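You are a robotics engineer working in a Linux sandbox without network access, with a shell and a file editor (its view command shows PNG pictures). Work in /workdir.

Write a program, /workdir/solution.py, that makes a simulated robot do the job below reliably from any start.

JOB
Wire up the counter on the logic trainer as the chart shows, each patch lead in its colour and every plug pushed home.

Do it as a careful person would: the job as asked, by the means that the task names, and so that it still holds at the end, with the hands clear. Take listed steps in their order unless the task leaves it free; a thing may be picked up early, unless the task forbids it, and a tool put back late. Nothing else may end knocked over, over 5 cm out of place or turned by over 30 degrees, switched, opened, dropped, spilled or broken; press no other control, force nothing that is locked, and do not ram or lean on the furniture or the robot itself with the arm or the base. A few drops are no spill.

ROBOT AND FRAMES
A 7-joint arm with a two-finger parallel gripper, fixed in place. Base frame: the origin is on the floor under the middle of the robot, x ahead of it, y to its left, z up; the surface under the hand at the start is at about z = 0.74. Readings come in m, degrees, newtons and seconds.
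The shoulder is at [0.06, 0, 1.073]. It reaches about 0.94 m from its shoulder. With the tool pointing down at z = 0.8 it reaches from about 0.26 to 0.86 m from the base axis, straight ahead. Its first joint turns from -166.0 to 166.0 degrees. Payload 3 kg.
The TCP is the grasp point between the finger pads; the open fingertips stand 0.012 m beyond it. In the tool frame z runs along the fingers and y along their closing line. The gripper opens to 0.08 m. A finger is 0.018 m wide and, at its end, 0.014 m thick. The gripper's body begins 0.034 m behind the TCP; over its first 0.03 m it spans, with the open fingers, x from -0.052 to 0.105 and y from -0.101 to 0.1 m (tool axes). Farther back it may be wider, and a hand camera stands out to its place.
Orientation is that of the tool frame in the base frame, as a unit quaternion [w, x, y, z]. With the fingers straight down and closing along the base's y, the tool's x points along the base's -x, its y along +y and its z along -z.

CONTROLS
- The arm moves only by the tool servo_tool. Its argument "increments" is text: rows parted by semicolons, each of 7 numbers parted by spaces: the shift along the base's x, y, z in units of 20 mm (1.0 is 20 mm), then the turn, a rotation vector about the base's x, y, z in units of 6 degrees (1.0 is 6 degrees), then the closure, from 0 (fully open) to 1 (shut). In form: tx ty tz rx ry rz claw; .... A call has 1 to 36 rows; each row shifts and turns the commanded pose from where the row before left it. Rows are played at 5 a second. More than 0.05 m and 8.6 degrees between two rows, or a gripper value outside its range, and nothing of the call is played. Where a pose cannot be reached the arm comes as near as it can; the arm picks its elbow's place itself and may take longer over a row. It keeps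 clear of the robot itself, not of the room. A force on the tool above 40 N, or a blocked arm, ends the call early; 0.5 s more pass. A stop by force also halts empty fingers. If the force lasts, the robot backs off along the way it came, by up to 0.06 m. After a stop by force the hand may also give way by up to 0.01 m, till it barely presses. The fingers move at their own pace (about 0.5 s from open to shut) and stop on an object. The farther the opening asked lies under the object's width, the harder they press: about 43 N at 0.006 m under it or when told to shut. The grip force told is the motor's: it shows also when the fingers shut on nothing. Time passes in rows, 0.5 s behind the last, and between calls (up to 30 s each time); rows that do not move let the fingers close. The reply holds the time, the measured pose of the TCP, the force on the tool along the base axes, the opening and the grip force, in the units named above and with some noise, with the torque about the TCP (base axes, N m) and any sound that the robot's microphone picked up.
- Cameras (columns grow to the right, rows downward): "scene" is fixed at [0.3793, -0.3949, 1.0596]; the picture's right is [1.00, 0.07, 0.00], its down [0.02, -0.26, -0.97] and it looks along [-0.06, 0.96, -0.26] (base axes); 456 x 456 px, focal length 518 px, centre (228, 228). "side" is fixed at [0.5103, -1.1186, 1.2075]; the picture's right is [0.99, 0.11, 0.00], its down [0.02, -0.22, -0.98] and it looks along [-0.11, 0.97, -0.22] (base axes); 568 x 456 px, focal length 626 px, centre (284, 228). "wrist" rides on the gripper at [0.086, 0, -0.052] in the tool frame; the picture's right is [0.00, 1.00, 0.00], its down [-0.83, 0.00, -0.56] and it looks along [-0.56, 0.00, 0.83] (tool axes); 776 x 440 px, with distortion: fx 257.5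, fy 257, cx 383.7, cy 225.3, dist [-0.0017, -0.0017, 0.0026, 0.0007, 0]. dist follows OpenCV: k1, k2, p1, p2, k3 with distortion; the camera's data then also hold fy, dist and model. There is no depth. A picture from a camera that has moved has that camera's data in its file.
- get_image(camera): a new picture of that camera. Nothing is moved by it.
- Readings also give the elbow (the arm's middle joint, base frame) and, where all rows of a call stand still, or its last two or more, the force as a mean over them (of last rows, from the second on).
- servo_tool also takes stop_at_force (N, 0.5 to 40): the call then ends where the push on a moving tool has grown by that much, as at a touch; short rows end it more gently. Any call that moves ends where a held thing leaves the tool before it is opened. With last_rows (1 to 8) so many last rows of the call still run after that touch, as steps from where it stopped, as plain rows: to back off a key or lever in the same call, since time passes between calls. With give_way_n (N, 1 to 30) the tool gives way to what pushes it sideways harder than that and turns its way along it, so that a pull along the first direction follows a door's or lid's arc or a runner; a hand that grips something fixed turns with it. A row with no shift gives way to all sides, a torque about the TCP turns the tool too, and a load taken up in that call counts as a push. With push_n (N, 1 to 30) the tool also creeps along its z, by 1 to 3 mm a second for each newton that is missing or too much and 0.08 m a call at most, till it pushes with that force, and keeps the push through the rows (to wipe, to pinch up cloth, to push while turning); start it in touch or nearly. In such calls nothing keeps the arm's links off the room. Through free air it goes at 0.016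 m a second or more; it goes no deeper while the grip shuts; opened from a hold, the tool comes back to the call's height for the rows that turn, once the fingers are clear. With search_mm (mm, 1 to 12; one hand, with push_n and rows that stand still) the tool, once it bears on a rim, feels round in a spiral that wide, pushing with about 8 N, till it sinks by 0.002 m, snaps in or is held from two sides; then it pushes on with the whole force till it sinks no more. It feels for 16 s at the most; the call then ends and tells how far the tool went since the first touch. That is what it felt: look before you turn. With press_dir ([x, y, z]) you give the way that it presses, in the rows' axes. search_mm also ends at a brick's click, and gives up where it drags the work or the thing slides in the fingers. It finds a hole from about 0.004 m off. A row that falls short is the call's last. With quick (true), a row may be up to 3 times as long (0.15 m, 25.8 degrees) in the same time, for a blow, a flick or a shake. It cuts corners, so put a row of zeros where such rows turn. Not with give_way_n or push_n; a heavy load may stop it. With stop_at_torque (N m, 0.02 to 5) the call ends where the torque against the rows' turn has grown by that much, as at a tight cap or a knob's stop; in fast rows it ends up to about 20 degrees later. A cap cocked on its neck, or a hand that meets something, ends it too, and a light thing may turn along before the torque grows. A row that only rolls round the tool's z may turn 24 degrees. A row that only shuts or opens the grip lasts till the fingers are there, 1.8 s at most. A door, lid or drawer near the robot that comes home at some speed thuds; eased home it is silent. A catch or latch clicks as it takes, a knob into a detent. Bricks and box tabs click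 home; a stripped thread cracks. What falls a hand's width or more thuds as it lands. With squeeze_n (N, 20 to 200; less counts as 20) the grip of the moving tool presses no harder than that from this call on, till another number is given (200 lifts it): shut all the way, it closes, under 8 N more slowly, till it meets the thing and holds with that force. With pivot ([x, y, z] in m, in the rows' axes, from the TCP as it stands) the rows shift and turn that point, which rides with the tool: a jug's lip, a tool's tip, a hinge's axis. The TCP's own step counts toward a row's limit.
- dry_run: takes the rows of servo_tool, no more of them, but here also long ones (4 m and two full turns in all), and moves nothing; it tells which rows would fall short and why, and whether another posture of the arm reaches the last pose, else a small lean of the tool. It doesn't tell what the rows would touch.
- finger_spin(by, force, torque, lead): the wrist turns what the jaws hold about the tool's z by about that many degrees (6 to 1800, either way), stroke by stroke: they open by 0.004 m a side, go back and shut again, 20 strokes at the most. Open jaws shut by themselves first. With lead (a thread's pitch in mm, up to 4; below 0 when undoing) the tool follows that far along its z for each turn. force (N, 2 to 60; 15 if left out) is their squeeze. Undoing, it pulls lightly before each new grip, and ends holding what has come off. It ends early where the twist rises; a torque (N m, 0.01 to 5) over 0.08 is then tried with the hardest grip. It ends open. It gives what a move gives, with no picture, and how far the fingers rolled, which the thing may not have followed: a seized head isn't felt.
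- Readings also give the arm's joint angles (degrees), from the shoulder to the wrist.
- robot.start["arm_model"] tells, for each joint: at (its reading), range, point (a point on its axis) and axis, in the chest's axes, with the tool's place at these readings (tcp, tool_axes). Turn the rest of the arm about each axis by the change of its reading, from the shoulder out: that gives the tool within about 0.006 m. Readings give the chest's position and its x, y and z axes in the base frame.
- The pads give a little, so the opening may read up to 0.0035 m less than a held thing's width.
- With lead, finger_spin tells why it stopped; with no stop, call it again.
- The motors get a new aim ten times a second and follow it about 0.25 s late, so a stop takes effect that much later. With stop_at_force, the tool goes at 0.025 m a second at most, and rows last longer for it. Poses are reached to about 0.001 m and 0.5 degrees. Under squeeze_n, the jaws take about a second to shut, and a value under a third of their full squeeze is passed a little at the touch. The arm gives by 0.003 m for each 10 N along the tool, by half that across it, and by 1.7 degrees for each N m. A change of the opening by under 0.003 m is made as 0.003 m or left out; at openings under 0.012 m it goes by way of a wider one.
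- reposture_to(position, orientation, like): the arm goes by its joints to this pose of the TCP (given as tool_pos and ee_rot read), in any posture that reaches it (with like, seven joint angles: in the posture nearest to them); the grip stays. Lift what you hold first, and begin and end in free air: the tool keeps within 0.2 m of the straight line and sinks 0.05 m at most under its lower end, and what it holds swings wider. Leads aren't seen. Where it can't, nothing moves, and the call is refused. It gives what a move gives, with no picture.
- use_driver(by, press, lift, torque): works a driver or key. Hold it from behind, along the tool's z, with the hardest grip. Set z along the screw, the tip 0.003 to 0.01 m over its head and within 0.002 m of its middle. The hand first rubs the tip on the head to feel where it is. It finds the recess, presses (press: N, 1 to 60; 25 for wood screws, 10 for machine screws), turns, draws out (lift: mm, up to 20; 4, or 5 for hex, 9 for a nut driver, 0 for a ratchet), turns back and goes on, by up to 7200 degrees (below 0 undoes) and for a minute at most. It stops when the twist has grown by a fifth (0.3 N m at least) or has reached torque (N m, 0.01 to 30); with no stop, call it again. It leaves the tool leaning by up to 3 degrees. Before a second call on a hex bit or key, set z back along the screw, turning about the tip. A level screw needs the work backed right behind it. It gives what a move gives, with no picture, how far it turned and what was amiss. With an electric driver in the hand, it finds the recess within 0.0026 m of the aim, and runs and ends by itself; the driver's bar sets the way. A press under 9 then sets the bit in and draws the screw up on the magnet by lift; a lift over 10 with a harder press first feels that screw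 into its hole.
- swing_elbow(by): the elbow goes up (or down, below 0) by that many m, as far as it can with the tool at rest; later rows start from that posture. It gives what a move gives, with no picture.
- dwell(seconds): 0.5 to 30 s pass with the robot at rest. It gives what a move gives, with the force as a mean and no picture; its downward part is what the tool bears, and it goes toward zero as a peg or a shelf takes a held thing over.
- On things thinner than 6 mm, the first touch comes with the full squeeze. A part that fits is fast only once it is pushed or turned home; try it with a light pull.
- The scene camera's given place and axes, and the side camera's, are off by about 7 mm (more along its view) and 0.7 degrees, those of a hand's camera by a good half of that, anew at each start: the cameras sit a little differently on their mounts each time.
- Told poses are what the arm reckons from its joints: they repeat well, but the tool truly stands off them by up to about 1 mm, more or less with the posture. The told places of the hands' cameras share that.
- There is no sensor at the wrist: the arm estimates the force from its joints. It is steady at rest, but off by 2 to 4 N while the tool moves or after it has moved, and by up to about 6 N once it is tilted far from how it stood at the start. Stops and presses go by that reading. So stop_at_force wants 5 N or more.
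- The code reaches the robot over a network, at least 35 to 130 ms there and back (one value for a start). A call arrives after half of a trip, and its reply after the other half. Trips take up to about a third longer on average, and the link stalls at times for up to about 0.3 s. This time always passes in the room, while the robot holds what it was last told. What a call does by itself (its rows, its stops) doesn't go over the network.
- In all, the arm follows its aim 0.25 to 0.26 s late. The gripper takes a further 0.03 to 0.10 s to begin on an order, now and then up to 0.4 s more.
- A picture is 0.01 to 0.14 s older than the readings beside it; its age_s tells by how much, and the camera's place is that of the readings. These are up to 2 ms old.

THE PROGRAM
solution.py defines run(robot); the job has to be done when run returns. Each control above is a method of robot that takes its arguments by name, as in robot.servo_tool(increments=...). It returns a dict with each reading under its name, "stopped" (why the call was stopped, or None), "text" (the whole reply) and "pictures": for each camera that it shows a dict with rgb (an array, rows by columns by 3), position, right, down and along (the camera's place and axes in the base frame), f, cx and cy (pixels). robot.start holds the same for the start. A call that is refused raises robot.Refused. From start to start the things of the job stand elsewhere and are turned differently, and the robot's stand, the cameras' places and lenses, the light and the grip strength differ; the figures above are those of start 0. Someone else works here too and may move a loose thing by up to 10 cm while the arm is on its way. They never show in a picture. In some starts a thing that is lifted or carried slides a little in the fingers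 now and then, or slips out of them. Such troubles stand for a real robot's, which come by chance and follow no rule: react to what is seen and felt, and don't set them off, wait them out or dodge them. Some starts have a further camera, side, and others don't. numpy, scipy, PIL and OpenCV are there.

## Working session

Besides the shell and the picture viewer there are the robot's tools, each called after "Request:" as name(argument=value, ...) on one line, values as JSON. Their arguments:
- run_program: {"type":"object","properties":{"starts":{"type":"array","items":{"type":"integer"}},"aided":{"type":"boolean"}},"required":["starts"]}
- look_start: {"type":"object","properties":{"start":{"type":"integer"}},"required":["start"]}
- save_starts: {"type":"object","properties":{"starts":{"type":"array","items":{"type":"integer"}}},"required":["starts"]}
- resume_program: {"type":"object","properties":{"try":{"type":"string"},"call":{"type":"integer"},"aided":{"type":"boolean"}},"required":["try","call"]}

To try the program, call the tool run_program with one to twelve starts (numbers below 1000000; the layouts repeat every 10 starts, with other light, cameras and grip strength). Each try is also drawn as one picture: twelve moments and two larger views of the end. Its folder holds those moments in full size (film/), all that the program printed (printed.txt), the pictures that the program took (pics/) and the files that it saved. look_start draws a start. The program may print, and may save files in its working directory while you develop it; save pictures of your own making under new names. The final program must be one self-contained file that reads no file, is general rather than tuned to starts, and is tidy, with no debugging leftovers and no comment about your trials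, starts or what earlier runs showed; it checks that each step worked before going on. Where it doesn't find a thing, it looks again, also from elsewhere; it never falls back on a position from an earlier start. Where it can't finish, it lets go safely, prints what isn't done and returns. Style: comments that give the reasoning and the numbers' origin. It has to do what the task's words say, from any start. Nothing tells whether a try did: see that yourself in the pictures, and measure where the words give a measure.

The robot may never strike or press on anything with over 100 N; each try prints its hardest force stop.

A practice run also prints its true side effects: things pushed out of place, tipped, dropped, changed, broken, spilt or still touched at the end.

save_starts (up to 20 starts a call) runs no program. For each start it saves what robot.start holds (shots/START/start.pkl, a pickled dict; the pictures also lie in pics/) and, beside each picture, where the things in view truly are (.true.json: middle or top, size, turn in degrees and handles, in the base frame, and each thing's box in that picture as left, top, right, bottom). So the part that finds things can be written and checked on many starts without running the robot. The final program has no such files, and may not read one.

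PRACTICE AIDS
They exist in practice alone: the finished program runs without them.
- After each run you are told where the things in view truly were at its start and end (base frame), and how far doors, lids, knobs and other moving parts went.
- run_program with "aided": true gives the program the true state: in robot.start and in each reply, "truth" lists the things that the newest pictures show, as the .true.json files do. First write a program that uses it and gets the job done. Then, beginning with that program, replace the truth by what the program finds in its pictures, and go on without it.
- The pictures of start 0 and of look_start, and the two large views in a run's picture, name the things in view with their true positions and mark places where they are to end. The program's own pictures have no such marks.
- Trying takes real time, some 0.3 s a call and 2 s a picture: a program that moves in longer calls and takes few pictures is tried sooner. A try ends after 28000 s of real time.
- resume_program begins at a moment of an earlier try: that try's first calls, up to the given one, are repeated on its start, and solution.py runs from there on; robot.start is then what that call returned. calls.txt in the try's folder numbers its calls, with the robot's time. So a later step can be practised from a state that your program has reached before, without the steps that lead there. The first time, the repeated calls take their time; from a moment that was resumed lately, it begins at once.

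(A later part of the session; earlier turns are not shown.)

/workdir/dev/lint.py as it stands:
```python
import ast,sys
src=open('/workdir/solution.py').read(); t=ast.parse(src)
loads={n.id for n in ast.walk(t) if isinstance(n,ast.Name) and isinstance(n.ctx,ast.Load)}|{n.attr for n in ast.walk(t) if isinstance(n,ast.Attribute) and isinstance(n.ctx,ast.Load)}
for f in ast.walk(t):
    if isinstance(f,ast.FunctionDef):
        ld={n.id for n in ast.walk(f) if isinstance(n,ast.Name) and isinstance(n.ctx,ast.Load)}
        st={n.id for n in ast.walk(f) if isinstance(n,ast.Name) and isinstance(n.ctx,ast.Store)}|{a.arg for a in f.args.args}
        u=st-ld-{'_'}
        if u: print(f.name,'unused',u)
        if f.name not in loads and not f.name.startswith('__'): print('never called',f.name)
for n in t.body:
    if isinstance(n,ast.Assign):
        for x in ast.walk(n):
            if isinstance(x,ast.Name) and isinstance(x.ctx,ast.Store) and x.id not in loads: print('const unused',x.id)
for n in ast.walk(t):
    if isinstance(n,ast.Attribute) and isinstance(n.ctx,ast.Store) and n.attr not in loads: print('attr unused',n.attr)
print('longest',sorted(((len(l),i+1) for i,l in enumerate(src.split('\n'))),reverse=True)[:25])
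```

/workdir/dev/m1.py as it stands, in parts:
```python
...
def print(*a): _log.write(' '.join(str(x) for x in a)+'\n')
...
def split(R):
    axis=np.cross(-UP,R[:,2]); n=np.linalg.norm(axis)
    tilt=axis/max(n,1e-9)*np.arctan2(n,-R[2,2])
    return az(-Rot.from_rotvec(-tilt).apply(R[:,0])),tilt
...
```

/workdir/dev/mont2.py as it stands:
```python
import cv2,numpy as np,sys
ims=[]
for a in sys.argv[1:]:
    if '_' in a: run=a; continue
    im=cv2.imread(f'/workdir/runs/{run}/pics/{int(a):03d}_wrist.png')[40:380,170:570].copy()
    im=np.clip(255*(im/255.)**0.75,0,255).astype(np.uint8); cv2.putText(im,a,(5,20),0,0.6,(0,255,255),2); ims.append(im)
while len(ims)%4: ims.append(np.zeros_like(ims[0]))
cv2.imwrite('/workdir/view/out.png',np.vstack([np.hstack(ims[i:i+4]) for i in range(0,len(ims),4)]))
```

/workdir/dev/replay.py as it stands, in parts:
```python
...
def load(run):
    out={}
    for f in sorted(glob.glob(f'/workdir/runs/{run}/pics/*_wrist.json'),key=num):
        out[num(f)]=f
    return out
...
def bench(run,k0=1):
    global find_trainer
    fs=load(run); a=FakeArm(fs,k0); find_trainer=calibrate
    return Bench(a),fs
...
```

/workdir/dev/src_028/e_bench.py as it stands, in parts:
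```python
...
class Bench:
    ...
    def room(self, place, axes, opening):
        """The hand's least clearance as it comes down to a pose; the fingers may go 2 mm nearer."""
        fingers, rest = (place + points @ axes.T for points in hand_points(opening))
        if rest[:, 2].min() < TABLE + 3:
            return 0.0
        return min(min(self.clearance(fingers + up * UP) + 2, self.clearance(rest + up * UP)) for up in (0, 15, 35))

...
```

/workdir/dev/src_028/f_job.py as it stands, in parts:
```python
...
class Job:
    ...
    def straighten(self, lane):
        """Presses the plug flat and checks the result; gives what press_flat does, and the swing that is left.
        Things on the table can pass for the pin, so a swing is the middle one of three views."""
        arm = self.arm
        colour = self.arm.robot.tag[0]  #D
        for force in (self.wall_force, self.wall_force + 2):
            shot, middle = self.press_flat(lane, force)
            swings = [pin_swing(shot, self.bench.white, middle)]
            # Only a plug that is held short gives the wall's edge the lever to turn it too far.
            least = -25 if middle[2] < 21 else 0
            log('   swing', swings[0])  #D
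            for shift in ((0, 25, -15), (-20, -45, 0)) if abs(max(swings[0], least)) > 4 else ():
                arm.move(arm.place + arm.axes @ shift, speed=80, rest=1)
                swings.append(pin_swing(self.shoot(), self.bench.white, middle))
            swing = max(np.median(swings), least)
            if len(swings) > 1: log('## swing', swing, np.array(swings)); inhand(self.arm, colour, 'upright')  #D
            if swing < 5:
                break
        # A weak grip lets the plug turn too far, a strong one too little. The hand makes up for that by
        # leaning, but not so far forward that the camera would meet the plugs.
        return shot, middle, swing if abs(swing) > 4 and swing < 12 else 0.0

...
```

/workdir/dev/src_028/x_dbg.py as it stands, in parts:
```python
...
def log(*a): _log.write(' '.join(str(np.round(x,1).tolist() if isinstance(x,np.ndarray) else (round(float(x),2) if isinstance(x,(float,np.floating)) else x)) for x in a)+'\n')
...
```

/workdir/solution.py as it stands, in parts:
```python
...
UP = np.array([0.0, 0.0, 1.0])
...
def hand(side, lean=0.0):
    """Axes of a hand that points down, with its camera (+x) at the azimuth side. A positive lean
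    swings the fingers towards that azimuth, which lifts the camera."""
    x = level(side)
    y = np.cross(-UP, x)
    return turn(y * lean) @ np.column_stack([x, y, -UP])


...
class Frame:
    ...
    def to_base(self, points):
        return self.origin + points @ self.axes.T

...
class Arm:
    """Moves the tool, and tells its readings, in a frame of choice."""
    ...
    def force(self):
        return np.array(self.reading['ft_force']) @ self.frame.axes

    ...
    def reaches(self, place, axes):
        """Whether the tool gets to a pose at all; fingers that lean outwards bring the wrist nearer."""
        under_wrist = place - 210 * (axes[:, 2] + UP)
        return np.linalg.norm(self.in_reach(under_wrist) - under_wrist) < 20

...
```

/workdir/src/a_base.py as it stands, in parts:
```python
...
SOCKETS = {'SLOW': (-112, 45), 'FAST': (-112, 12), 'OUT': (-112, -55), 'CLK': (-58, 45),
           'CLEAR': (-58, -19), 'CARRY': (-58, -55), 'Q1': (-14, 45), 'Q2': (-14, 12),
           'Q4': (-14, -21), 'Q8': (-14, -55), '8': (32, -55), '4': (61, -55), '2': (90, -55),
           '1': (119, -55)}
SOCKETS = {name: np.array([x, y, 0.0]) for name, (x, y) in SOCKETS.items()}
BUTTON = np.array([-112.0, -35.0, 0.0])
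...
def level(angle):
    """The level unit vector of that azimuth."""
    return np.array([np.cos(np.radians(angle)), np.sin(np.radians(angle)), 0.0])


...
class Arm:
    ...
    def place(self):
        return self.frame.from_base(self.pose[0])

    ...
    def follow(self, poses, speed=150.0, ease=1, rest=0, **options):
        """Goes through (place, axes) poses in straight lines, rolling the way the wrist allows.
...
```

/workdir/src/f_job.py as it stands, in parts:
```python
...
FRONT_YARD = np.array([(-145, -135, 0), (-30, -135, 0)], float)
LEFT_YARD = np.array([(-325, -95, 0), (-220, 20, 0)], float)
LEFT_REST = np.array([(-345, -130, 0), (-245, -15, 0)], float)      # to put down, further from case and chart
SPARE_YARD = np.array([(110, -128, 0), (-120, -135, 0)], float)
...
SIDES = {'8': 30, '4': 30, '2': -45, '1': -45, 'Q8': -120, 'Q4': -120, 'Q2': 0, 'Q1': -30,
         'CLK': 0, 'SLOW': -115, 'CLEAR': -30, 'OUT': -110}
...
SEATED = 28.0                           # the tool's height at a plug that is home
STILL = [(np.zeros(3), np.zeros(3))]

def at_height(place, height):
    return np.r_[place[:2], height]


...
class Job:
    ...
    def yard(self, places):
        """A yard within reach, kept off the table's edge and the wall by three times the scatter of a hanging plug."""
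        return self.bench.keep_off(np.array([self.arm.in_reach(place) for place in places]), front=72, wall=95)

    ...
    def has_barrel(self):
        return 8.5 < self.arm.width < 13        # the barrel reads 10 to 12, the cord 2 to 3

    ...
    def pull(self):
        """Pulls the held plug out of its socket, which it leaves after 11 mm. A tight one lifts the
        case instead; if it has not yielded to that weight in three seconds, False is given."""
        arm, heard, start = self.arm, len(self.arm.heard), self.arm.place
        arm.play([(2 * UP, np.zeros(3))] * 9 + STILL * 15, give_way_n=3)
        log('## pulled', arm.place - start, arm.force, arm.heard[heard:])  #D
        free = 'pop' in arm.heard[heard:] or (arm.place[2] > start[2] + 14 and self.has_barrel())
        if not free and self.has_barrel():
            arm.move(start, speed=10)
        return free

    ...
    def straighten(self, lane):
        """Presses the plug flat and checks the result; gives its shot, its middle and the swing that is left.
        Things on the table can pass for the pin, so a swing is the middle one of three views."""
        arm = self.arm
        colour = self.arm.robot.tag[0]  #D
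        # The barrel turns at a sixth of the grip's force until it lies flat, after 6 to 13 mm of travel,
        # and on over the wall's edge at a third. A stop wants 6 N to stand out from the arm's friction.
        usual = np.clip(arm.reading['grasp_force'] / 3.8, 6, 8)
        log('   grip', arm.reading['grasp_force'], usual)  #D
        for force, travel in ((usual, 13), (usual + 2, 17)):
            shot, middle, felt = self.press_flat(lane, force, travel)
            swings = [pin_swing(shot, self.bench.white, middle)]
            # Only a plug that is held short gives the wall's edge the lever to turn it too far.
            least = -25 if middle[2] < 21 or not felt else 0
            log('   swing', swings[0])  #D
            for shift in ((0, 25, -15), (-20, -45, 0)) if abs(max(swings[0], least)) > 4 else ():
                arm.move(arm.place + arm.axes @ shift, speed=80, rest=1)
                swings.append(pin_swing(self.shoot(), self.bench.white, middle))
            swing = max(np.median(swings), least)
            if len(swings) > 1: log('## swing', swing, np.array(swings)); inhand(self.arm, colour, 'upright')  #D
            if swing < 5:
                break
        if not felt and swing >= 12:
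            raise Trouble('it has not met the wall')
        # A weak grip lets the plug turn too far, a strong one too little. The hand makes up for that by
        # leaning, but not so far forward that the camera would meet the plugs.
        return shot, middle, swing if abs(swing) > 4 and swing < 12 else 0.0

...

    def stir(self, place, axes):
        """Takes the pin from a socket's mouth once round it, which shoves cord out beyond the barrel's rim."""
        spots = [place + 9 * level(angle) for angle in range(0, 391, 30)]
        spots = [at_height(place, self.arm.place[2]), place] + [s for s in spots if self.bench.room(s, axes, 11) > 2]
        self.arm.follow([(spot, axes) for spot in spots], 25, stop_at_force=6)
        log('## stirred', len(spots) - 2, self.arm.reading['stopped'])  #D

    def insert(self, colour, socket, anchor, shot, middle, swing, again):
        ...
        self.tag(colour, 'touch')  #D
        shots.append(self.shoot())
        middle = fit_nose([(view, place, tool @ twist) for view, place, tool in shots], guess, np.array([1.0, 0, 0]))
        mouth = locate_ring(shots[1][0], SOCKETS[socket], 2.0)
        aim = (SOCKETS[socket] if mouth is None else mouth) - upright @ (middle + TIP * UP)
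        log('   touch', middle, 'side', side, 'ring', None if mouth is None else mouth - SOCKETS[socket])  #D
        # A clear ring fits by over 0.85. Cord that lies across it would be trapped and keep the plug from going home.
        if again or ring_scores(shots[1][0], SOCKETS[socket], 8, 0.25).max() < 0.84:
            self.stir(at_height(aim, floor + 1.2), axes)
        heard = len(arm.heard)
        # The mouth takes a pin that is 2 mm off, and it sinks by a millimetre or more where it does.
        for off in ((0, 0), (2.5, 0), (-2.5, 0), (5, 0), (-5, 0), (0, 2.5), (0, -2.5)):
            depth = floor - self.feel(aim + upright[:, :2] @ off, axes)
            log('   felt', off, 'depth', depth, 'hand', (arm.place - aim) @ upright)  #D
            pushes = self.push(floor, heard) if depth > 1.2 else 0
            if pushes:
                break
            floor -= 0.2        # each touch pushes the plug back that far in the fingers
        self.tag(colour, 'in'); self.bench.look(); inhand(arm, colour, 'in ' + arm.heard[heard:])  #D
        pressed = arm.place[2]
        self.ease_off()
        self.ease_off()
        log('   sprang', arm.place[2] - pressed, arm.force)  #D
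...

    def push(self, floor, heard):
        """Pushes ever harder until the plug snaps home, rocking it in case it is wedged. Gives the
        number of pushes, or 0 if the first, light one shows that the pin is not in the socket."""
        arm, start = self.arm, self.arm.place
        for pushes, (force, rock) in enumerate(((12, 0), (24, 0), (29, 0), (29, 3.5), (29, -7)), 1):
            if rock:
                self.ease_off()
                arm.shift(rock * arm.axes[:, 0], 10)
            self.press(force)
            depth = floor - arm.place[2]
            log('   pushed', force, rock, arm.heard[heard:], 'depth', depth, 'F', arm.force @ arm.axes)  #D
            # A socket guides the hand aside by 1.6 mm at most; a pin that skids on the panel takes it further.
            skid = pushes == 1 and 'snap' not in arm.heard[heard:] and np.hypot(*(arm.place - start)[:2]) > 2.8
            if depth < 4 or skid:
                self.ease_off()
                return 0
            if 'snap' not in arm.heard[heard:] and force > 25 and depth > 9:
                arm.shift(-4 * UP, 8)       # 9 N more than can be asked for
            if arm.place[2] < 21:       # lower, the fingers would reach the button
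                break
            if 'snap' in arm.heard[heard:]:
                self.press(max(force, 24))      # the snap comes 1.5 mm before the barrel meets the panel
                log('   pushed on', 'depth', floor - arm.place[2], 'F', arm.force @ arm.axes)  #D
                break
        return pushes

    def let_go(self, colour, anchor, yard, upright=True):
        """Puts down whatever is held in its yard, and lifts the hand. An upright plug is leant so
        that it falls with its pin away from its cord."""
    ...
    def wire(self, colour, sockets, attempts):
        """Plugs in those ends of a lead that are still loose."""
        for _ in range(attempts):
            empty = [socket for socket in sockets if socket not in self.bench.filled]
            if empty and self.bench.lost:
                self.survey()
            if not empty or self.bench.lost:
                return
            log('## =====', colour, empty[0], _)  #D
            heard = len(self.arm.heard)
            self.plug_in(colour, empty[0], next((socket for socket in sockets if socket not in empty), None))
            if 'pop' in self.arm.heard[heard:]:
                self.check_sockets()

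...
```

```bash
cd /workdir; uptime; ps aux --sort=-%cpu | head -5 | cut -c1-160; for r in runs/032* runs/033*; do grep "serv" $r/log.txt | sed -n '1p;$p' | cut -c1-150; ls -l --time-style=full-iso $r | cut -c30-; done; ls -ld --time-style=full-iso runs/02[89]*/calls.txt | cut -c30-; for r in runs/02[89]*; do tail -1 $r/calls.txt; done
```

```text
 05:16:19 up 1 day,  8:09,  0 users,  load average: 0.09, 0.03, 0.01
USER       PID %CPU %MEM    VSZ   RSS TTY      STAT START   TIME COMMAND
root         1  0.3  0.3  67200 14584 ?        S<Ll Dec27   7:02 /process_api --firecracker-init --addr 0.0.0.0:2024 --max-ws-buffer-size 32768 --block-local-co
root     12809  0.1  0.0      0     0 ?        I    04:52   0:02 [kdamond.0]
root        43  0.0  0.0      0     0 ?        SN   Dec27   0:25 [khugepaged]
  3 serv 451.3 [1.8, -139.3, 219.4] -90 0 F [-0.6, 2.1, 1.6] w 25.9 q [71, -10, -8, 143, -2, 47, 24] 4s  
  99 serv 633.8 [120.0, -60.5, 150.2] -45 1 F [1.4, 2.8, 0.2] w 17.9 q [36, 5, 11, 136, -2, 39, -37] 543s {'stop_at_force': 9} 

213 1970-01-01 00:00:00.000000000 +0000 calls.txt
096 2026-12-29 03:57:50.486997164 +0000 film
848 1970-01-01 00:00:00.000000000 +0000 film.png
785 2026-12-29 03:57:35.493359415 +0000 log.txt
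096 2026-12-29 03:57:35.478600725 +0000 pics
311 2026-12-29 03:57:35.493359415 +0000 pics.pkl
  0 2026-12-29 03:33:34.504516294 +0000 printed.txt
784 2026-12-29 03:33:34.195210113 +0000 solution.py
  3 serv 1093.8 [-0.9, -139.0, 220.1] -90 0 F [0.9, -0.8, 0.3] w 18.0 q [43, -6, -6, 138, -1, 48, 31] 4s  
  202 serv 1457.2 [-111.7, -59.9, 147.8] -110 0 F [0.9, -0.1, 0.8] w 17.8 q [35, 19, 8, 116, -4, 44, 58] 1366s {'stop_at_force': 9} 

032 1970-01-01 00:00:00.000000000 +0000 calls.txt
096 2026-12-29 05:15:52.867168301 +0000 film
822 1970-01-01 00:00:00.000000000 +0000 film.png
066 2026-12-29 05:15:13.159166849 +0000 log.txt
096 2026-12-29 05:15:13.148391127 +0000 pics
295 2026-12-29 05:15:13.159166849 +0000 pics.pkl
 41 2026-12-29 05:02:09.235138198 +0000 printed.txt
784 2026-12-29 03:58:10.548981445 +0000 solution.py
3 1970-01-01 00:00:00.000000000 +0000 runs/028_start105/calls.txt
3 1970-01-01 00:00:00.000000000 +0000 runs/028_start106/calls.txt
3 1970-01-01 00:00:00.000000000 +0000 runs/028_start107/calls.txt
5 1970-01-01 00:00:00.000000000 +0000 runs/028_start108/calls.txt
8 1970-01-01 00:00:00.000000000 +0000 runs/028_start109/calls.txt
2 1970-01-01 00:00:00.000000000 +0000 runs/029_start110/calls.txt
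8 1970-01-01 00:00:00.000000000 +0000 runs/029_start111/calls.txt
5 1970-01-01 00:00:00.000000000 +0000 runs/029_start112/calls.txt
2 1970-01-01 00:00:00.000000000 +0000 runs/029_start113/calls.txt
8 1970-01-01 00:00:00.000000000 +0000 runs/029_start114/calls.txt
560 1096.1 s get_image
586 1188.2 s get_image
557 1107.3 s get_image
628 1271.2 s get_image
588 1132.4 s get_image
1252 2531.8 s get_image
1273 2508.4 s get_image
1313 2522.4 s get_image
634 1242.8 s get_image
629 1257.2 s get_image
```

```bash
cd /workdir; grep -n -A75 "touch \[-2.6, -0.3, 21.1\]" runs/033_start114/log.txt | sed -e 's/ q \[[^]]*\]//' -e "s/{'stopped': .stopped in row \([0-9]*\)[^,}]*/STOP\1/" -e "s/, 'press_dir': \[0, 0, -1\]//" | cut -c1-170 | head -64; python3 - <<'E'
import pickle
for p in pickle.load(open('/workdir/runs/033_start114/pics.pkl','rb'))[:22]: print(p['n'],p['tag'],p['cam'],end='; ')
E
ls runs/033_start114/pics | grep png | head -24 | tr '\n' ' '
```

```text
50:   touch [-2.6, -0.3, 21.1] side -30 ring None
51-  47 serv 1177.0 [-48.6, -16.0, 46.4] -30 0 F [1.1, 0.4, -0.2] w 10.6 214s {'stop_at_force': 6} 
52-## stirred 14 None
53-  48 serv 1178.3 [-56.3, -20.6, 51.1] -30 0 F [0.1, 2.0, 0.4] w 10.6 221s  
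54-  49 serv 1180.9 [-56.4, -20.4, 39.8] -30 0 F [-0.1, 0.9, -1.6] w 10.6 235s {'stop_at_force': 7} STOP10, as far along as the tool got", 'stopped in row 10': "the force
55-   felt (0, 0) depth 5.8 hand [-0.5, 0.1, 5.8]
56-  50 serv 1182.8 [-57.3, -19.6, 36.2] -30 0 F [0.2, -1.2, 12.1] w 10.6 245s {'push_n': 12, 'give_way_n': 2} 
57-   pushed 12 0  depth 9.4 F [0.7, 1.0, -12.1]
58-  51 serv 1184.8 [-57.7, -19.3, 33.6] -30 1 F [1.6, -4.4, 24.8] w 10.6 256s {'push_n': 24, 'give_way_n': 3} 
59-   pushed 24 0  depth 12.0 F [3.3, 2.9, -24.9]
60-  52 serv 1186.7 [-57.9, -19.6, 33.1] -30 1 F [1.6, -2.2, 28.1] w 10.6 266s {'push_n': 29, 'give_way_n': 3} 
61-   pushed 29 0  depth 12.5 F [2.0, 0.9, -28.1]
62-  53 serv 1187.9 [-58.0, -19.7, 32.8] -30 1 F [3.1, -5.2, 36.0] w 10.6 272s  
63-  54 serv 1188.8 [-57.4, -20.7, 32.7] -30 1 F [-1.2, 3.4, 7.6] w 10.6 277s  
64-  55 serv 1189.8 [-56.2, -21.3, 32.9] -30 1 F [-5.3, 7.4, 5.3] w 10.6 283s  
65-  56 serv 1191.8 [-57.6, -20.5, 32.2] -30 1 F [0.6, -2.5, 29.1] w 10.6 293s {'push_n': 29, 'give_way_n': 3} 
66-   pushed 29 3.5  depth 13.4 F [1.3, 1.6, -29.1]
67-  57 serv 1192.9 [-57.7, -20.4, 32.2] -30 1 F [2.0, -3.7, 35.3] w 10.6 299s  
68-  58 serv 1193.8 [-56.7, -21.0, 32.5] -30 1 F [-2.4, 4.4, 6.8] w 10.6 305s  
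69-  59 serv 1195.2 [-58.1, -19.7, 32.7] -30 0 F [9.3, -5.9, 13.7] w 10.6 313s  
70-  60 serv 1197.2 [-58.0, -19.8, 32.6] -30 1 F [3.2, -2.9, 29.8] w 10.6 322s {'push_n': 29, 'give_way_n': 3} 
71-   pushed 29 -7  depth 13.0 F [3.7, 0.7, -29.9]
72-  61 serv 1198.3 [-58.1, -19.6, 32.5] -30 1 F [4.5, -5.1, 35.9] w 10.6 328s  
73-## in  c [-1.8, -0.4, 19.9] tilt 3 | [([-59, -18, 13], -64, 88), ([-259, -60, -25], -170, 17)]
74-  63 serv 1199.4 [-57.6, -20.5, 32.4] -30 1 F [-0.2, 3.1, 10.0] w 10.6 335s  
75-  64 serv 1200.2 [-57.0, -21.0, 32.9] -30 1 F [-0.7, 4.6, 2.4] w 10.6 339s  
76-   sprang 0.47 [-0.7, 4.6, 2.4]
77-  65 serv 1205.5 [-53.4, -27.8, 45.1] -33 4 F [0.6, 2.2, 0.2] w 10.6 370s {'give_way_n': 3} 
78-## pulled [3.5, -6.9, 12.2] [0.6, 2.2, 0.2] 
79-  66 serv 1207.7 [-60.2, -19.6, 43.3] -33 3 F [-3.1, -0.0, 17.1] w 10.8 387s  
80-  67 serv 1209.2 [-60.1, -19.6, 43.2] -33 4 F [1.0, 1.1, 0.3] w 17.8 400s  
81-  68 serv 1214.1 [-56.7, -20.5, 141.6] -33 4 F [0.4, -0.5, -0.8] w 17.8 414s {'stop_at_force': 9} 
82-## TROUBLE stuck
83-  69 repo 1215.2 [-57.1, -18.9, 150.3] -30 0 F [0.2, 0.8, 0.2] w 17.8 416s  
84-  70 serv 1217.2 [-58.1, -19.0, 84.7] -30 0 F [1.4, 1.5, -0.2] w 17.8 420s  
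85-   track [0.1, -1.8, 0.0] 0.0 0.72
86-  72 serv 1220.3 [-59.5, -19.1, 28.5] -30 0 F [0.9, 1.4, 1.7] w 17.8 435s {'stop_at_force': 8} 
87-## unplug press_again CLEAR -30 [-59.5, -19.1, 28.5]
88-  73 serv 1221.2 [-59.6, -19.1, 28.8] -30 1 F [1.5, 1.3, 1.5] w 0.0 446s {'squeeze_n': 200} 
89-  74 serv 1222.2 [-58.6, -19.0, 28.4] -30 0 F [1.3, 1.3, 1.0] w 18.0 454s  
90-  75 serv 1227.8 [-59.0, -19.3, 151.2] -30 0 F [0.2, 1.0, 0.2] w 18.0 466s {'stop_at_force': 9} 
91-  76 repo 1229.6 [-58.1, -18.3, 150.2] 15 0 F [0.1, 0.4, 0.2] w 18.0 467s  
92-  77 serv 1231.5 [-57.5, -19.3, 84.8] 15 0 F [0.9, -1.1, 1.3] w 18.0 470s  
93-   track [0.1, 0.0, 0.0] 0.0 0.69
94-  79 serv 1234.6 [-59.3, -18.7, 28.7] 15 0 F [1.1, -0.1, 2.0] w 18.0 480s {'stop_at_force': 8} 
95-## unplug press_again CLEAR 15 [-59.3, -18.7, 28.7]
96-  80 serv 1235.6 [-59.0, -18.7, 28.3] 15 1 F [0.2, 0.1, 1.0] w 0.0 486s {'squeeze_n': 200} 
97-  81 serv 1236.5 [-59.0, -18.8, 28.4] 15 1 F [0.3, -0.4, 0.6] w 18.0 494s  
98-  82 serv 1242.1 [-59.4, -19.1, 150.4] 15 1 F [0.6, -0.2, 0.4] w 18.0 507s {'stop_at_force': 9} 
99-  83 repo 1244.9 [-58.1, -18.9, 149.8] -75 0 F [0.6, 0.9, -0.4] w 18.0 509s  
100-  84 serv 1246.8 [-58.0, -19.0, 85.3] -75 0 F [1.6, 0.4, 0.8] w 18.0 512s  
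101-   track [-0.2, 0.1, 0.0] 0.0 0.7
102-  86 serv 1250.0 [-58.7, -18.2, 28.1] -75 0 F [1.0, 0.9, 0.8] w 18.0 519s {'stop_at_force': 8} 
103-## unplug press_again CLEAR -75 [-58.7, -18.2, 28.1]
104-  87 serv 1250.9 [-58.7, -18.3, 28.4] -75 0 F [1.1, 0.7, 1.3] w 1.2 525s {'squeeze_n': 200} 
105-  88 serv 1251.8 [-58.8, -18.4, 27.3] -75 0 F [0.8, 1.6, 0.5] w 18.0 531s  
106-  89 serv 1257.4 [-58.4, -18.7, 150.4] -75 0 F [0.3, 0.8, -0.4] w 18.0 540s {'stop_at_force': 9} 
107-  90 repo 1259.2 [-57.8, -18.9, 150.3] -120 0 F [0.1, 0.4, 1.4] w 18.0 541s  
108-  91 serv 1261.2 [-57.7, -18.6, 84.3] -120 0 F [0.4, 0.1, -0.3] w 18.0 543s  
109-   track [0.0, -0.3, 0.0] 0.0 0.74
110-  93 serv 1264.2 [-58.3, -19.2, 28.6] -120 0 F [0.6, 0.9, -0.1] w 18.0 553s {'stop_at_force': 8} 
111-## unplug press_again CLEAR -120 [-58.3, -19.2, 28.6]
112-  94 serv 1265.2 [-58.3, -19.2, 27.9] -120 0 F [0.3, 0.6, 0.5] w 0.0 561s {'squeeze_n': 200} 
113-  95 serv 1266.2 [-58.2, -19.2, 28.1] -120 0 F [0.4, 0.2, 0.3] w 18.0 569s  
2 ('black', 'find') wrist; 4 ('black', 'find') wrist; 6 ('black', 'find') wrist; 8 ('black', 'find') wrist; 10 ('black', 'find') wrist; 12 ('black', 'find') wrist; 14 ('black', 'find') wrist; 16 ('black', 'find') wrist; 18 ('black', 'find') wrist; 20 ('black', 'near') wrist; 22 ('black', 'near') wrist; 29 ('black', 'hang') scene; 31 ('black', 'laid') scene; 33 ('black', 'before') wrist; 40 ('black', 'upright') wrist; 42 ('black', 'hover') wrist; 46 ('black', 'touch') wrist; 62 ('black', 'in') wrist; 71 ('black', 'unplug') wrist; 78 ('black', 'unplug') wrist; 85 ('black', 'unplug') wrist; 92 ('black', 'unplug') wrist; 591_wrist.png 593_wrist.png 595_wrist.png 598_wrist.png 600_wrist.png 602_wrist.png 604_wrist.png 606_wrist.png 608_wrist.png 610_wrist.png 612_wrist.png 614_wrist.png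 621_scene.png 623_scene.png 625_wrist.png 632_wrist.png 634_wrist.png 638_wrist.png 654_wrist.png 664_wrist.png 671_wrist.png 678_wrist.png 685_wrist.png 693_wrist.png 
```

```bash
cd /workdir; for r in runs/021* runs/024* runs/026* runs/027* runs/028* runs/029*; do echo "$r $(stat -c %y $r/solution.py | cut -c9-19) $(stat -c %y $r/pics | cut -c9-19) $(stat -c %y $r/film | cut -c12-19) sim $(tail -1 $r/calls.txt | cut -d' ' -f2)"; done; python3 dev/mont2.py 033_start114 634 638 654 664
```

```text
runs/021_start55 28 06:43:20 28 07:56:38 07:57:15 sim 1205.6
runs/021_start56 28 06:43:20 28 08:39:38 08:40:46 sim 2339.4
runs/021_start57 28 06:43:41 28 08:04:46 08:05:33 sim 1364.0
runs/021_start58 28 06:43:40 28 12:05:14 12:08:43 sim 9873.0
runs/021_start59 28 06:43:44 28 07:53:03 07:53:52 sim 1199.3
runs/021_start60 28 06:43:39 28 07:50:02 07:50:49 sim 1118.4
runs/021_start61 28 06:43:18 28 07:46:11 07:46:52 sim 1058.3
runs/021_start62 28 06:43:17 28 09:30:29 09:31:40 sim 2861.5
runs/024_start63 28 13:21:54 28 14:28:33 14:29:10 sim 1487.9
runs/024_start64 28 13:21:36 28 14:48:48 14:49:38 sim 2269.1
runs/024_start65 28 13:22:11 28 17:44:42 17:47:40 sim 8635.3
runs/024_start66 28 13:22:09 28 14:59:29 15:00:17 sim 1950.6
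runs/024_start67 28 13:21:36 28 14:40:31 14:41:04 sim 1454.8
runs/024_start68 28 13:21:51 28 14:26:15 14:26:52 sim 1098.5
runs/024_start69 28 13:21:34 28 14:31:04 14:31:32 sim 1261.9
runs/024_start70 28 13:21:56 28 14:33:55 14:34:29 sim 1371.2
runs/024_start71 28 13:21:37 28 14:36:47 14:37:13 sim 1304.3
runs/024_start72 28 13:21:53 28 14:31:47 14:32:20 sim 1275.7
runs/026_start76 28 20:12:23 28 21:17:51 21:18:31 sim 1393.3
runs/026_start77 28 20:12:22 28 21:06:03 21:06:37 sim 1203.1
runs/026_start80 28 20:12:25 28 21:04:06 21:04:39 sim 1129.5
runs/026_start83 28 20:12:23 28 21:38:41 21:39:29 sim 1894.6
runs/027_start100 28 22:01:13 28 22:52:35 22:53:32 sim 1048.5
runs/027_start101 28 22:01:13 28 23:11:18 23:12:01 sim 1433.8
runs/027_start102 28 22:01:11 28 23:21:49 23:22:23 sim 1583.4
runs/027_start103 28 22:01:25 28 23:30:51 23:32:17 sim 1945.1
runs/027_start104 28 22:01:13 28 22:57:32 22:58:20 sim 1231.3
runs/028_start105 28 23:43:45 29 00:43:45 00:44:29 sim 1096.1
runs/028_start106 28 23:43:46 29 00:48:59 00:49:34 sim 1188.2
runs/028_start107 28 23:43:59 29 00:42:10 00:42:44 sim 1107.3
runs/028_start108 28 23:43:43 29 00:55:02 00:55:38 sim 1271.2
runs/028_start109 28 23:43:45 29 00:52:28 00:53:02 sim 1132.4
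runs/029_start110 29 00:58:32 29 03:20:13 03:21:17 sim 2531.8
runs/029_start111 29 00:58:13 29 02:32:05 02:33:01 sim 2508.4
runs/029_start112 29 00:58:14 29 03:06:32 03:07:43 sim 2522.4
runs/029_start113 29 00:58:13 29 02:11:08 02:11:39 sim 1242.8
runs/029_start114 29 00:58:14 29 02:10:58 02:11:33 sim 1257.2
```

View /workdir/view/out.png

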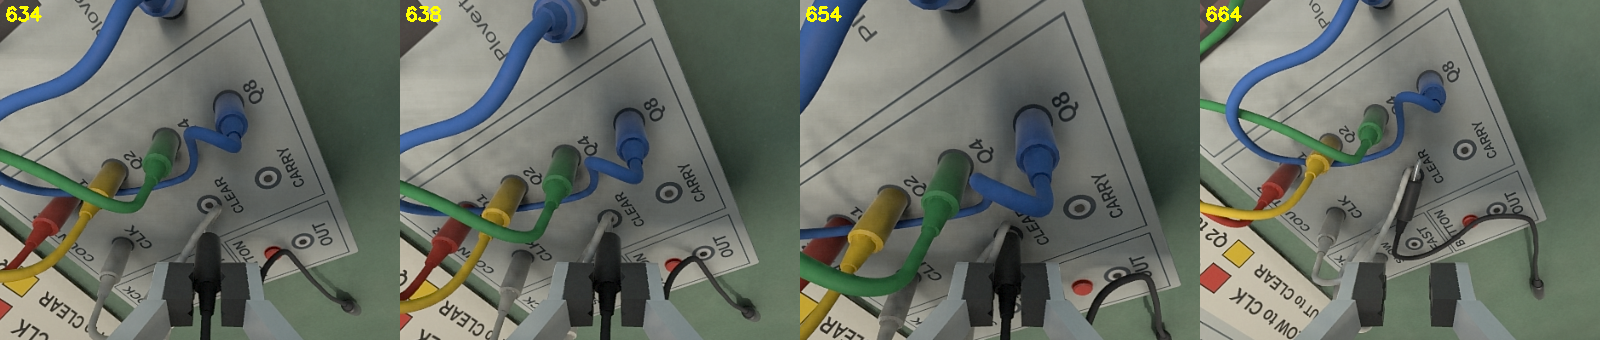

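```bash
cd /workdir; grep -h "^## pulled" runs/02[1-6]*/log.txt | awk '{gsub(/[\[\],]/,""); printf "%s/%s%s  ", $5,$8,$9}'; echo; python3 - <<'E'
def sub(path, pairs):
    s=open(path).read()
    for a,b in pairs:
        assert s.count(a)==1,(s.count(a),a)
        s=s.replace(a,b)
    open(path,'w').write(s)
sub('src/f_job.py',[
('''        # The barrel turns at a sixth of the grip's force until it lies flat, after 6 to 13 mm of travel,
        # and on over the wall's edge at a third. A stop wants 6 N to stand out from the arm's friction.
        usual = np.clip(arm.reading['grasp_force'] / 3.8, 6, 8)
''','''        # The barrel turns at an eighth of the grip's force until it lies flat, after 6 to 13 mm of travel,
        # and on over the wall's edge from a quarter. A stop wants 6 N to stand out from the arm's friction.
        usual = np.clip(arm.reading['grasp_force'] / 5, 6, 8)
'''),
('''    def stir(self, place, axes):
        """Takes the pin from a socket's mouth once round it, which shoves cord out beyond the barrel's rim."""
        spots = [place + 9 * level(angle) for angle in range(0, 391, 30)]
        spots = [at_height(place, self.arm.place[2]), place] + [s for s in spots if self.bench.room(s, axes, 11) > 2]
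        self.arm.follow([(spot, axes) for spot in spots], 25, stop_at_force=6)
        log('## stirred', len(spots) - 2, self.arm.reading['stopped'])  #D
''','''    def stir(self, socket, place, axes, radius):
        """Takes the pin from a socket's mouth once round it, which shoves cord out beyond the barrel's rim.
        The circle is drawn in where the fingers would meet a plug, or the pin the button."""
        def clear(step):
            return self.bench.room(place + step, axes, 11) > 2 and np.linalg.norm(SOCKETS[socket] + step - BUTTON) > 11

        spots = [place + next(filter(clear, np.outer(range(radius, 0, -3), level(angle))), 0)
                 for angle in range(0, 391, 30)]
        start = [at_height(place, self.arm.place[2]), place]
        self.arm.follow([(spot, axes) for spot in start + spots], 25, stop_at_force=6)
        log('## stirred', self.arm.reading['stopped'])  #D
'''),
("self.stir(at_height(aim, floor + 1.2), axes)","self.stir(socket, at_height(aim, floor + 1.2), axes, 15 if again else 9)"),
("pushes = self.push(floor, heard) if","pushes = self.push(floor, heard, again) if"),
("    def push(self, floor, heard):","    def push(self, floor, heard, again):"),
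('''            if arm.place[2] < 21:       # lower, the fingers would reach the button
                break
''','''            if arm.place[2] < 21:       # lower, the fingers would reach the button
                break
'''),
('''                log('   pushed on', 'depth', floor - arm.place[2], 'F', arm.force @ arm.axes)  #D
                break
''','''                log('   pushed on', 'depth', floor - arm.place[2], 'F', arm.force @ arm.axes)  #D
                break
            # A pin wedges within 11 mm. Deeper, it is cord that stops the barrel, and rocking would lock it in.
            if pushes == 3 and depth > 11.5 and not again:
                break
'''),
('''            if not empty or self.bench.lost:
                return
''','''            if not empty or self.bench.lost or self.arm.reading['time_s'] > PATIENCE:
                return
'''),
('''STILL = [''','''PATIENCE = 2500.0                       # s; no new attempt begins after twice the time that the job takes
STILL = ['''),
])
E
```

```text
17.4/0.6pop  16.8/-0.8pop  17.5/-1.3pop  18.5/-1.6pop  17.1/0.1pop  17.3/-0.9pop  18.0/0.4pop  18.5/0.2pop  17.0/1.4pop  16.2/-0.7pop  17.5/0.1pop  18.2/-0.3pop  1.2/1.9  17.6/-0.5pop  16.9/-0.3pop  2.0/-1.9  17.6/-1.5pop  17.5/-1.5pop  17.6/-1.6pop  17.6/-0.2pop  17.0/-2.0pop  16.7/-0.3pop  17.1/-2.8pop  17.6/-1.6pop  17.7/-0.9  17.3/-1.4pop  17.5/-1.1pop  18.3/-0.6pop  17.3/-2.5pop  16.5/-0.5pop  17.7/-0.9pop  18.3/-1.0pop  16.9/-1.8pop  17.0/-2.4pop  15.6/-1.8  17.7/-3.7  15.2/-1.7pop  16.5/0.0  17.8/-0.5  17.8/2.1pop  16.2/1.7  18.4/1.5  18.4/2.4  
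```

```bash
cd /workdir; python3 - <<'E'
def sub(path, pairs):
    s=open(path).read()
    for a,b in pairs:
        assert s.count(a)==1,(s.count(a),a)
        s=s.replace(a,b)
    open(path,'w').write(s)
sub('src/f_job.py',[
("least = -25 if middle[2] < 21 or not felt else 0","least = -25 if middle[2] < 21 else 0"),
('''        free = 'pop' in arm.heard[heard:] or (arm.place[2] > start[2] + 14 and self.has_barrel())
''','''        needed = 9 if arm.force[2] > -3.5 else 14       # tilting the case takes over 6 N
        free = 'pop' in arm.heard[heard:] or (arm.place[2] > start[2] + needed and self.has_barrel())
'''),
])
E
./build.sh final; python3 dev/lint.py | cut -c1-200; python3 dev/fake.py; sed -n 30,50p dev/fake.py; cat > /tmp/u.py <<'E'
src=open('/workdir/dev/replay.py').read().split("if __name__")[0]; exec(src)
for k0 in (1,0,2):
    try: b,fs=bench('029_start111',k0); break
    except Trouble: pass
a=Arm.__new__(Arm); a.frame=b.arm.frame; a.pose=(a.frame.to_base(np.array([0,0,50.])),np.eye(3)); b.arm=a
j=Job.__new__(Job); j.bench=b; j.arm=a
for y in (LEFT_YARD,LEFT_REST,FRONT_YARD,SPARE_YARD): print(j.yard(y).round().tolist())
print([(p,bool(a.reaches(np.array(p,float),hand(135,l)))) for p in ([-220,20,-20],[-200,0,-20],[-196,-5,-20]) for l in (0,20)])
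a.follow=lambda poses,*x,**k: print([int(round(np.linalg.norm((p-poses[0][0])[:2]))) for p,_ in poses])
b.filled={s:'x' for s in '4 Q4 8 Q8 Q1 1 Q2 CLK SLOW'.split()}
for s in ('OUT','CLEAR','2'):
    for r in (9,15): j.stir(s,SOCKETS[s]+42*UP,hand(SIDES[s]),r)
E
python3 /tmp/u.py; diff dev/solution_028.py solution.py
```

```text
1431 ../solution.py
never called run
longest [(120, 1371), (120, 1218), (120, 894), (120, 651), (120, 559), (119, 1205), (119, 1102), (119, 836), (119, 791), (119, 523), (119, 481), (119, 188), (118, 1245), (118, 958), (117, 1242), (117,
        return {'pictures':{camera:pic|dict(position=(s.p+s.R.as_matrix()@s.off).tolist(),right=A[0],down=A[1],along=A[2])}}
def find_trainer(arm):
    arm.frame=Frame([350,550,774],-48); return np.zeros(6),[pic]
Bench.look=lambda s,tolerance=3: s.arm.picture()
def find_plugs(views,likes,middle,reach): return [Plug(np.array([-100,-165,-28.]),level(-150),.9)]
pin_swing=lambda *a,c=itertools.cycle([0,-12,-10,15,14,1,0]): next(c)
fit_nose=lambda shots,guess,slide: guess
locate_ring=lambda *a: None
Bench.find_edge=lambda s,v,o,n,sp:(s.arm.frame.to_base(o*(n+150 if o[1]>=0 else 230)),s.arm.frame.axes@o)
Scene.clutter=lambda s,c,m: np.zeros((0,3))
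run(R())
[[-296.0, -117.0, 0.0], [-196.0, -7.0, 0.0]]
[[-319.0, -148.0, 0.0], [-225.0, -35.0, 0.0]]
[[-145.0, -135.0, 0.0], [-30.0, -135.0, 0.0]]
[[110.0, -128.0, 0.0], [-120.0, -135.0, 0.0]]
[([-220, 20, -20], False), ([-220, 20, -20], True), ([-200, 0, -20], True), ([-200, 0, -20], True), ([-196, -5, -20], True), ([-196, -5, -20], True)]
[0, 0, 9, 9, 9, 6, 9, 9, 9, 9, 9, 9, 9, 9, 9, 9]
[0, 0, 15, 15, 12, 6, 12, 15, 15, 15, 15, 15, 15, 15, 15, 15]
[0, 0, 9, 9, 9, 9, 9, 9, 9, 9, 9, 9, 9, 9, 9, 9]
[0, 0, 15, 15, 15, 15, 15, 15, 15, 15, 15, 15, 15, 15, 15, 15]
[0, 0, 6, 9, 9, 9, 6, 3, 6, 9, 9, 9, 6, 3, 6, 9]
[0, 0, 6, 15, 15, 15, 6, 3, 6, 15, 15, 15, 6, 3, 6, 15]
150a151,155
>     def reaches(self, place, axes):
>         """Whether the tool gets to a pose at all; fingers that lean outwards bring the wrist nearer."""
>         under_wrist = place - 210 * (axes[:, 2] + UP)
>         return np.linalg.norm(self.in_reach(under_wrist) - under_wrist) < 20
> 
753a759
> LEFT_REST = np.array([(-345, -130, 0), (-245, -15, 0)], float)      # to put down, further from case and chart
771a778
> PATIENCE = 2500.0                       # s; no new attempt begins after twice the time that the job takes
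826d832
<         self.wall_force = 8.0
830,831c836,837
<         """A yard kept off the table's edge and the wall by three times the scatter of a hanging plug."""
<         return self.bench.keep_off(places, front=72, wall=95)
---
>         """A yard within reach, kept off the table's edge and the wall by three times the scatter of a hanging plug."""
>         return self.bench.keep_off(np.array([self.arm.in_reach(place) for place in places]), front=72, wall=95)
904c910
<                 if gap > 2.5:
---
>                 if gap > 2.5 and self.arm.reaches(place, axes):
917,919c923,925
<     def pick(self, colour, right):
<         """Picks up a loose plug of that colour, of two side by side the right or the left one as asked.
<         Gives where along it the fingers pinch, and its swing."""
---
>     def pick(self, colour, right, again):
>         """Picks up a loose plug of that colour: of two side by side the right or the left one as asked,
>         else the one that was put down last. Gives where along it the fingers pinch, and its swing."""
922c928
<         self.hints[colour] = plugs[0].middle
---
>         hint, self.hints[colour] = self.hints[colour], plugs[0].middle
927c933,934
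<                 plans.append((plan[0] - 5 * plug.fit + 10 * (on_the_right(plug, plugs) != right), plug, plan))
---
>                 unwanted = 10 * (on_the_right(plug, plugs) != right) + np.linalg.norm((plug.middle - hint)[:2]) / 20
>                 plans.append((plan[0] - 5 * plug.fit + unwanted, plug, plan))
939a947,948
>         if again and not same and plug.fit > 0.7:       # a finger on its cord may stir it between the near views
>             same = [plug]
979c988
<                     if gap > 2.5 and abs(way[2]) < 0.75:
---
>                     if gap > 2.5 and abs(way[2]) < 0.75 and arm.reaches(place, axes):
1002c1011,1012
<         free = 'pop' in arm.heard[heard:] or (arm.place[2] > start[2] + 14 and self.has_barrel())
---
>         needed = 9 if arm.force[2] > -3.5 else 14       # tilting the case takes over 6 N
>         free = 'pop' in arm.heard[heard:] or (arm.place[2] > start[2] + needed and self.has_barrel())
1143,1145c1153,1155
<     def press_flat(self, lane, force):
<         """Presses the barrel flat against the wall, which leaves it straight within a degree or two.
<         Gives a shot of it, and its middle in the tool's frame to about 2 mm."""
---
>     def press_flat(self, lane, force, travel):
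>         """Presses the barrel flat against the wall, which leaves it straight within a degree or two. Gives
>         a shot of it, its middle in the tool's frame to about 2 mm, and whether the wall was felt."""
1148,1149c1158
<         # At a height of 16 the fingertips clear the panel, and the pin the table, by 4 mm. The barrel
<         # turns at 5 N until it lies flat, and then not before 14 N.
---
>         # At a height of 16 the fingertips clear the panel, and the pin the table, by 4 mm.
1151c1160
<         felt = not arm.shift(18 * inward, 2.6, stop_at_force=force)
---
>         felt = not arm.shift(travel * inward, 2.6, stop_at_force=force)
1158,1161c1167
<         if not felt:
<             self.wall_force = 6.5       # a weak grip lets the barrel turn past flat at less than 8 N
<             raise Trouble('the plug gave way at the wall')
<         return shot, middle
---
>         return shot, middle, felt
1164c1170
<         """Presses the plug flat and checks the result; gives what press_flat does, and the swing that is left.
---
>         """Presses the plug flat and checks the result; gives its shot, its middle and the swing that is left.
1167,1168c1173,1177
<         for force in (self.wall_force, self.wall_force + 2):
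<             shot, middle = self.press_flat(lane, force)
---
>         # The barrel turns at an eighth of the grip's force until it lies flat, after 6 to 13 mm of travel,
>         # and on over the wall's edge from a quarter. A stop wants 6 N to stand out from the arm's friction.
>         usual = np.clip(arm.reading['grasp_force'] / 5, 6, 8)
>         for force, travel in ((usual, 13), (usual + 2, 17)):
>             shot, middle, felt = self.press_flat(lane, force, travel)
1177a1187,1188
>         if not felt and swing >= 12:
>             raise Trouble('it has not met the wall')
1189a1201,1211
>     def stir(self, socket, place, axes, radius):
>         """Takes the pin from a socket's mouth once round it, which shoves cord out beyond the barrel's rim.
>         The circle is drawn in where the fingers would meet a plug, or the pin the button."""
>         def clear(step):
>             return self.bench.room(place + step, axes, 11) > 2 and np.linalg.norm(SOCKETS[socket] + step - BUTTON) > 11
> 
>         spots = [place + next(filter(clear, np.outer(range(radius, 0, -3), level(angle))), 0)
>                  for angle in range(0, 391, 30)]
>         start = [at_height(place, self.arm.place[2]), place]
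>         self.arm.follow([(spot, axes) for spot in start + spots], 25, stop_at_force=6)
> 
1222a1245,1247
>         # A clear ring fits by over 0.85. Cord that lies across it would be trapped and keep the plug from going home.
>         if again or ring_scores(shots[1][0], SOCKETS[socket], 8, 0.25).max() < 0.84:
>             self.stir(socket, at_height(aim, floor + 1.2), axes, 15 if again else 9)
1227c1252
<             pushes = self.push(floor, heard) if depth > 1.2 else 0
---
>             pushes = self.push(floor, heard, again) if depth > 1.2 else 0
1256c1281
<     def push(self, floor, heard):
---
>     def push(self, floor, heard, again):
1277a1303,1305
>             # A pin wedges within 11 mm. Deeper, it is cord that stops the barrel, and rocking would lock it in.
>             if pushes == 3 and depth > 11.5 and not again:
>                 break
1289c1317
<                 near, far = self.bench.keep_off(places, front=50, wall=95)
---
>                 near, far = (arm.in_reach(place) for place in self.bench.keep_off(places, front=50, wall=95))
1304c1332
<         for _ in range(2):
---
>         for again in (False, True):
1306c1334
<                 return self.pick(colour, right)
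---
>                 return self.pick(colour, right, again)
1335,1336c1363,1365
<         yard = self.yard(FRONT_YARD if (anchor or socket).isdigit() else LEFT_YARD)
<         grasp = self.take(colour, anchor, yard)
---
>         yards = (FRONT_YARD, FRONT_YARD) if (anchor or socket).isdigit() else (LEFT_YARD, LEFT_REST)
>         yard, rest = map(self.yard, yards)
>         grasp = self.take(colour, anchor, rest)
1360c1389
<             self.let_go(colour, anchor, yard)
---
>             self.let_go(colour, anchor, rest)
1368c1397
<             if not empty or self.bench.lost:
---
>             if not empty or self.bench.lost or self.arm.reading['time_s'] > PATIENCE:
```

```bash
cd /workdir && cp solution.py dev/solution_034.py && python3 -m py_compile solution.py && wc -l solution.py && grep -n "PATIENCE" solution.py
```

```text
1431 solution.py
778:PATIENCE = 2500.0                       # s; no new attempt begins after twice the time that the job takes
1397:            if not empty or self.bench.lost or self.arm.reading['time_s'] > PATIENCE:
```

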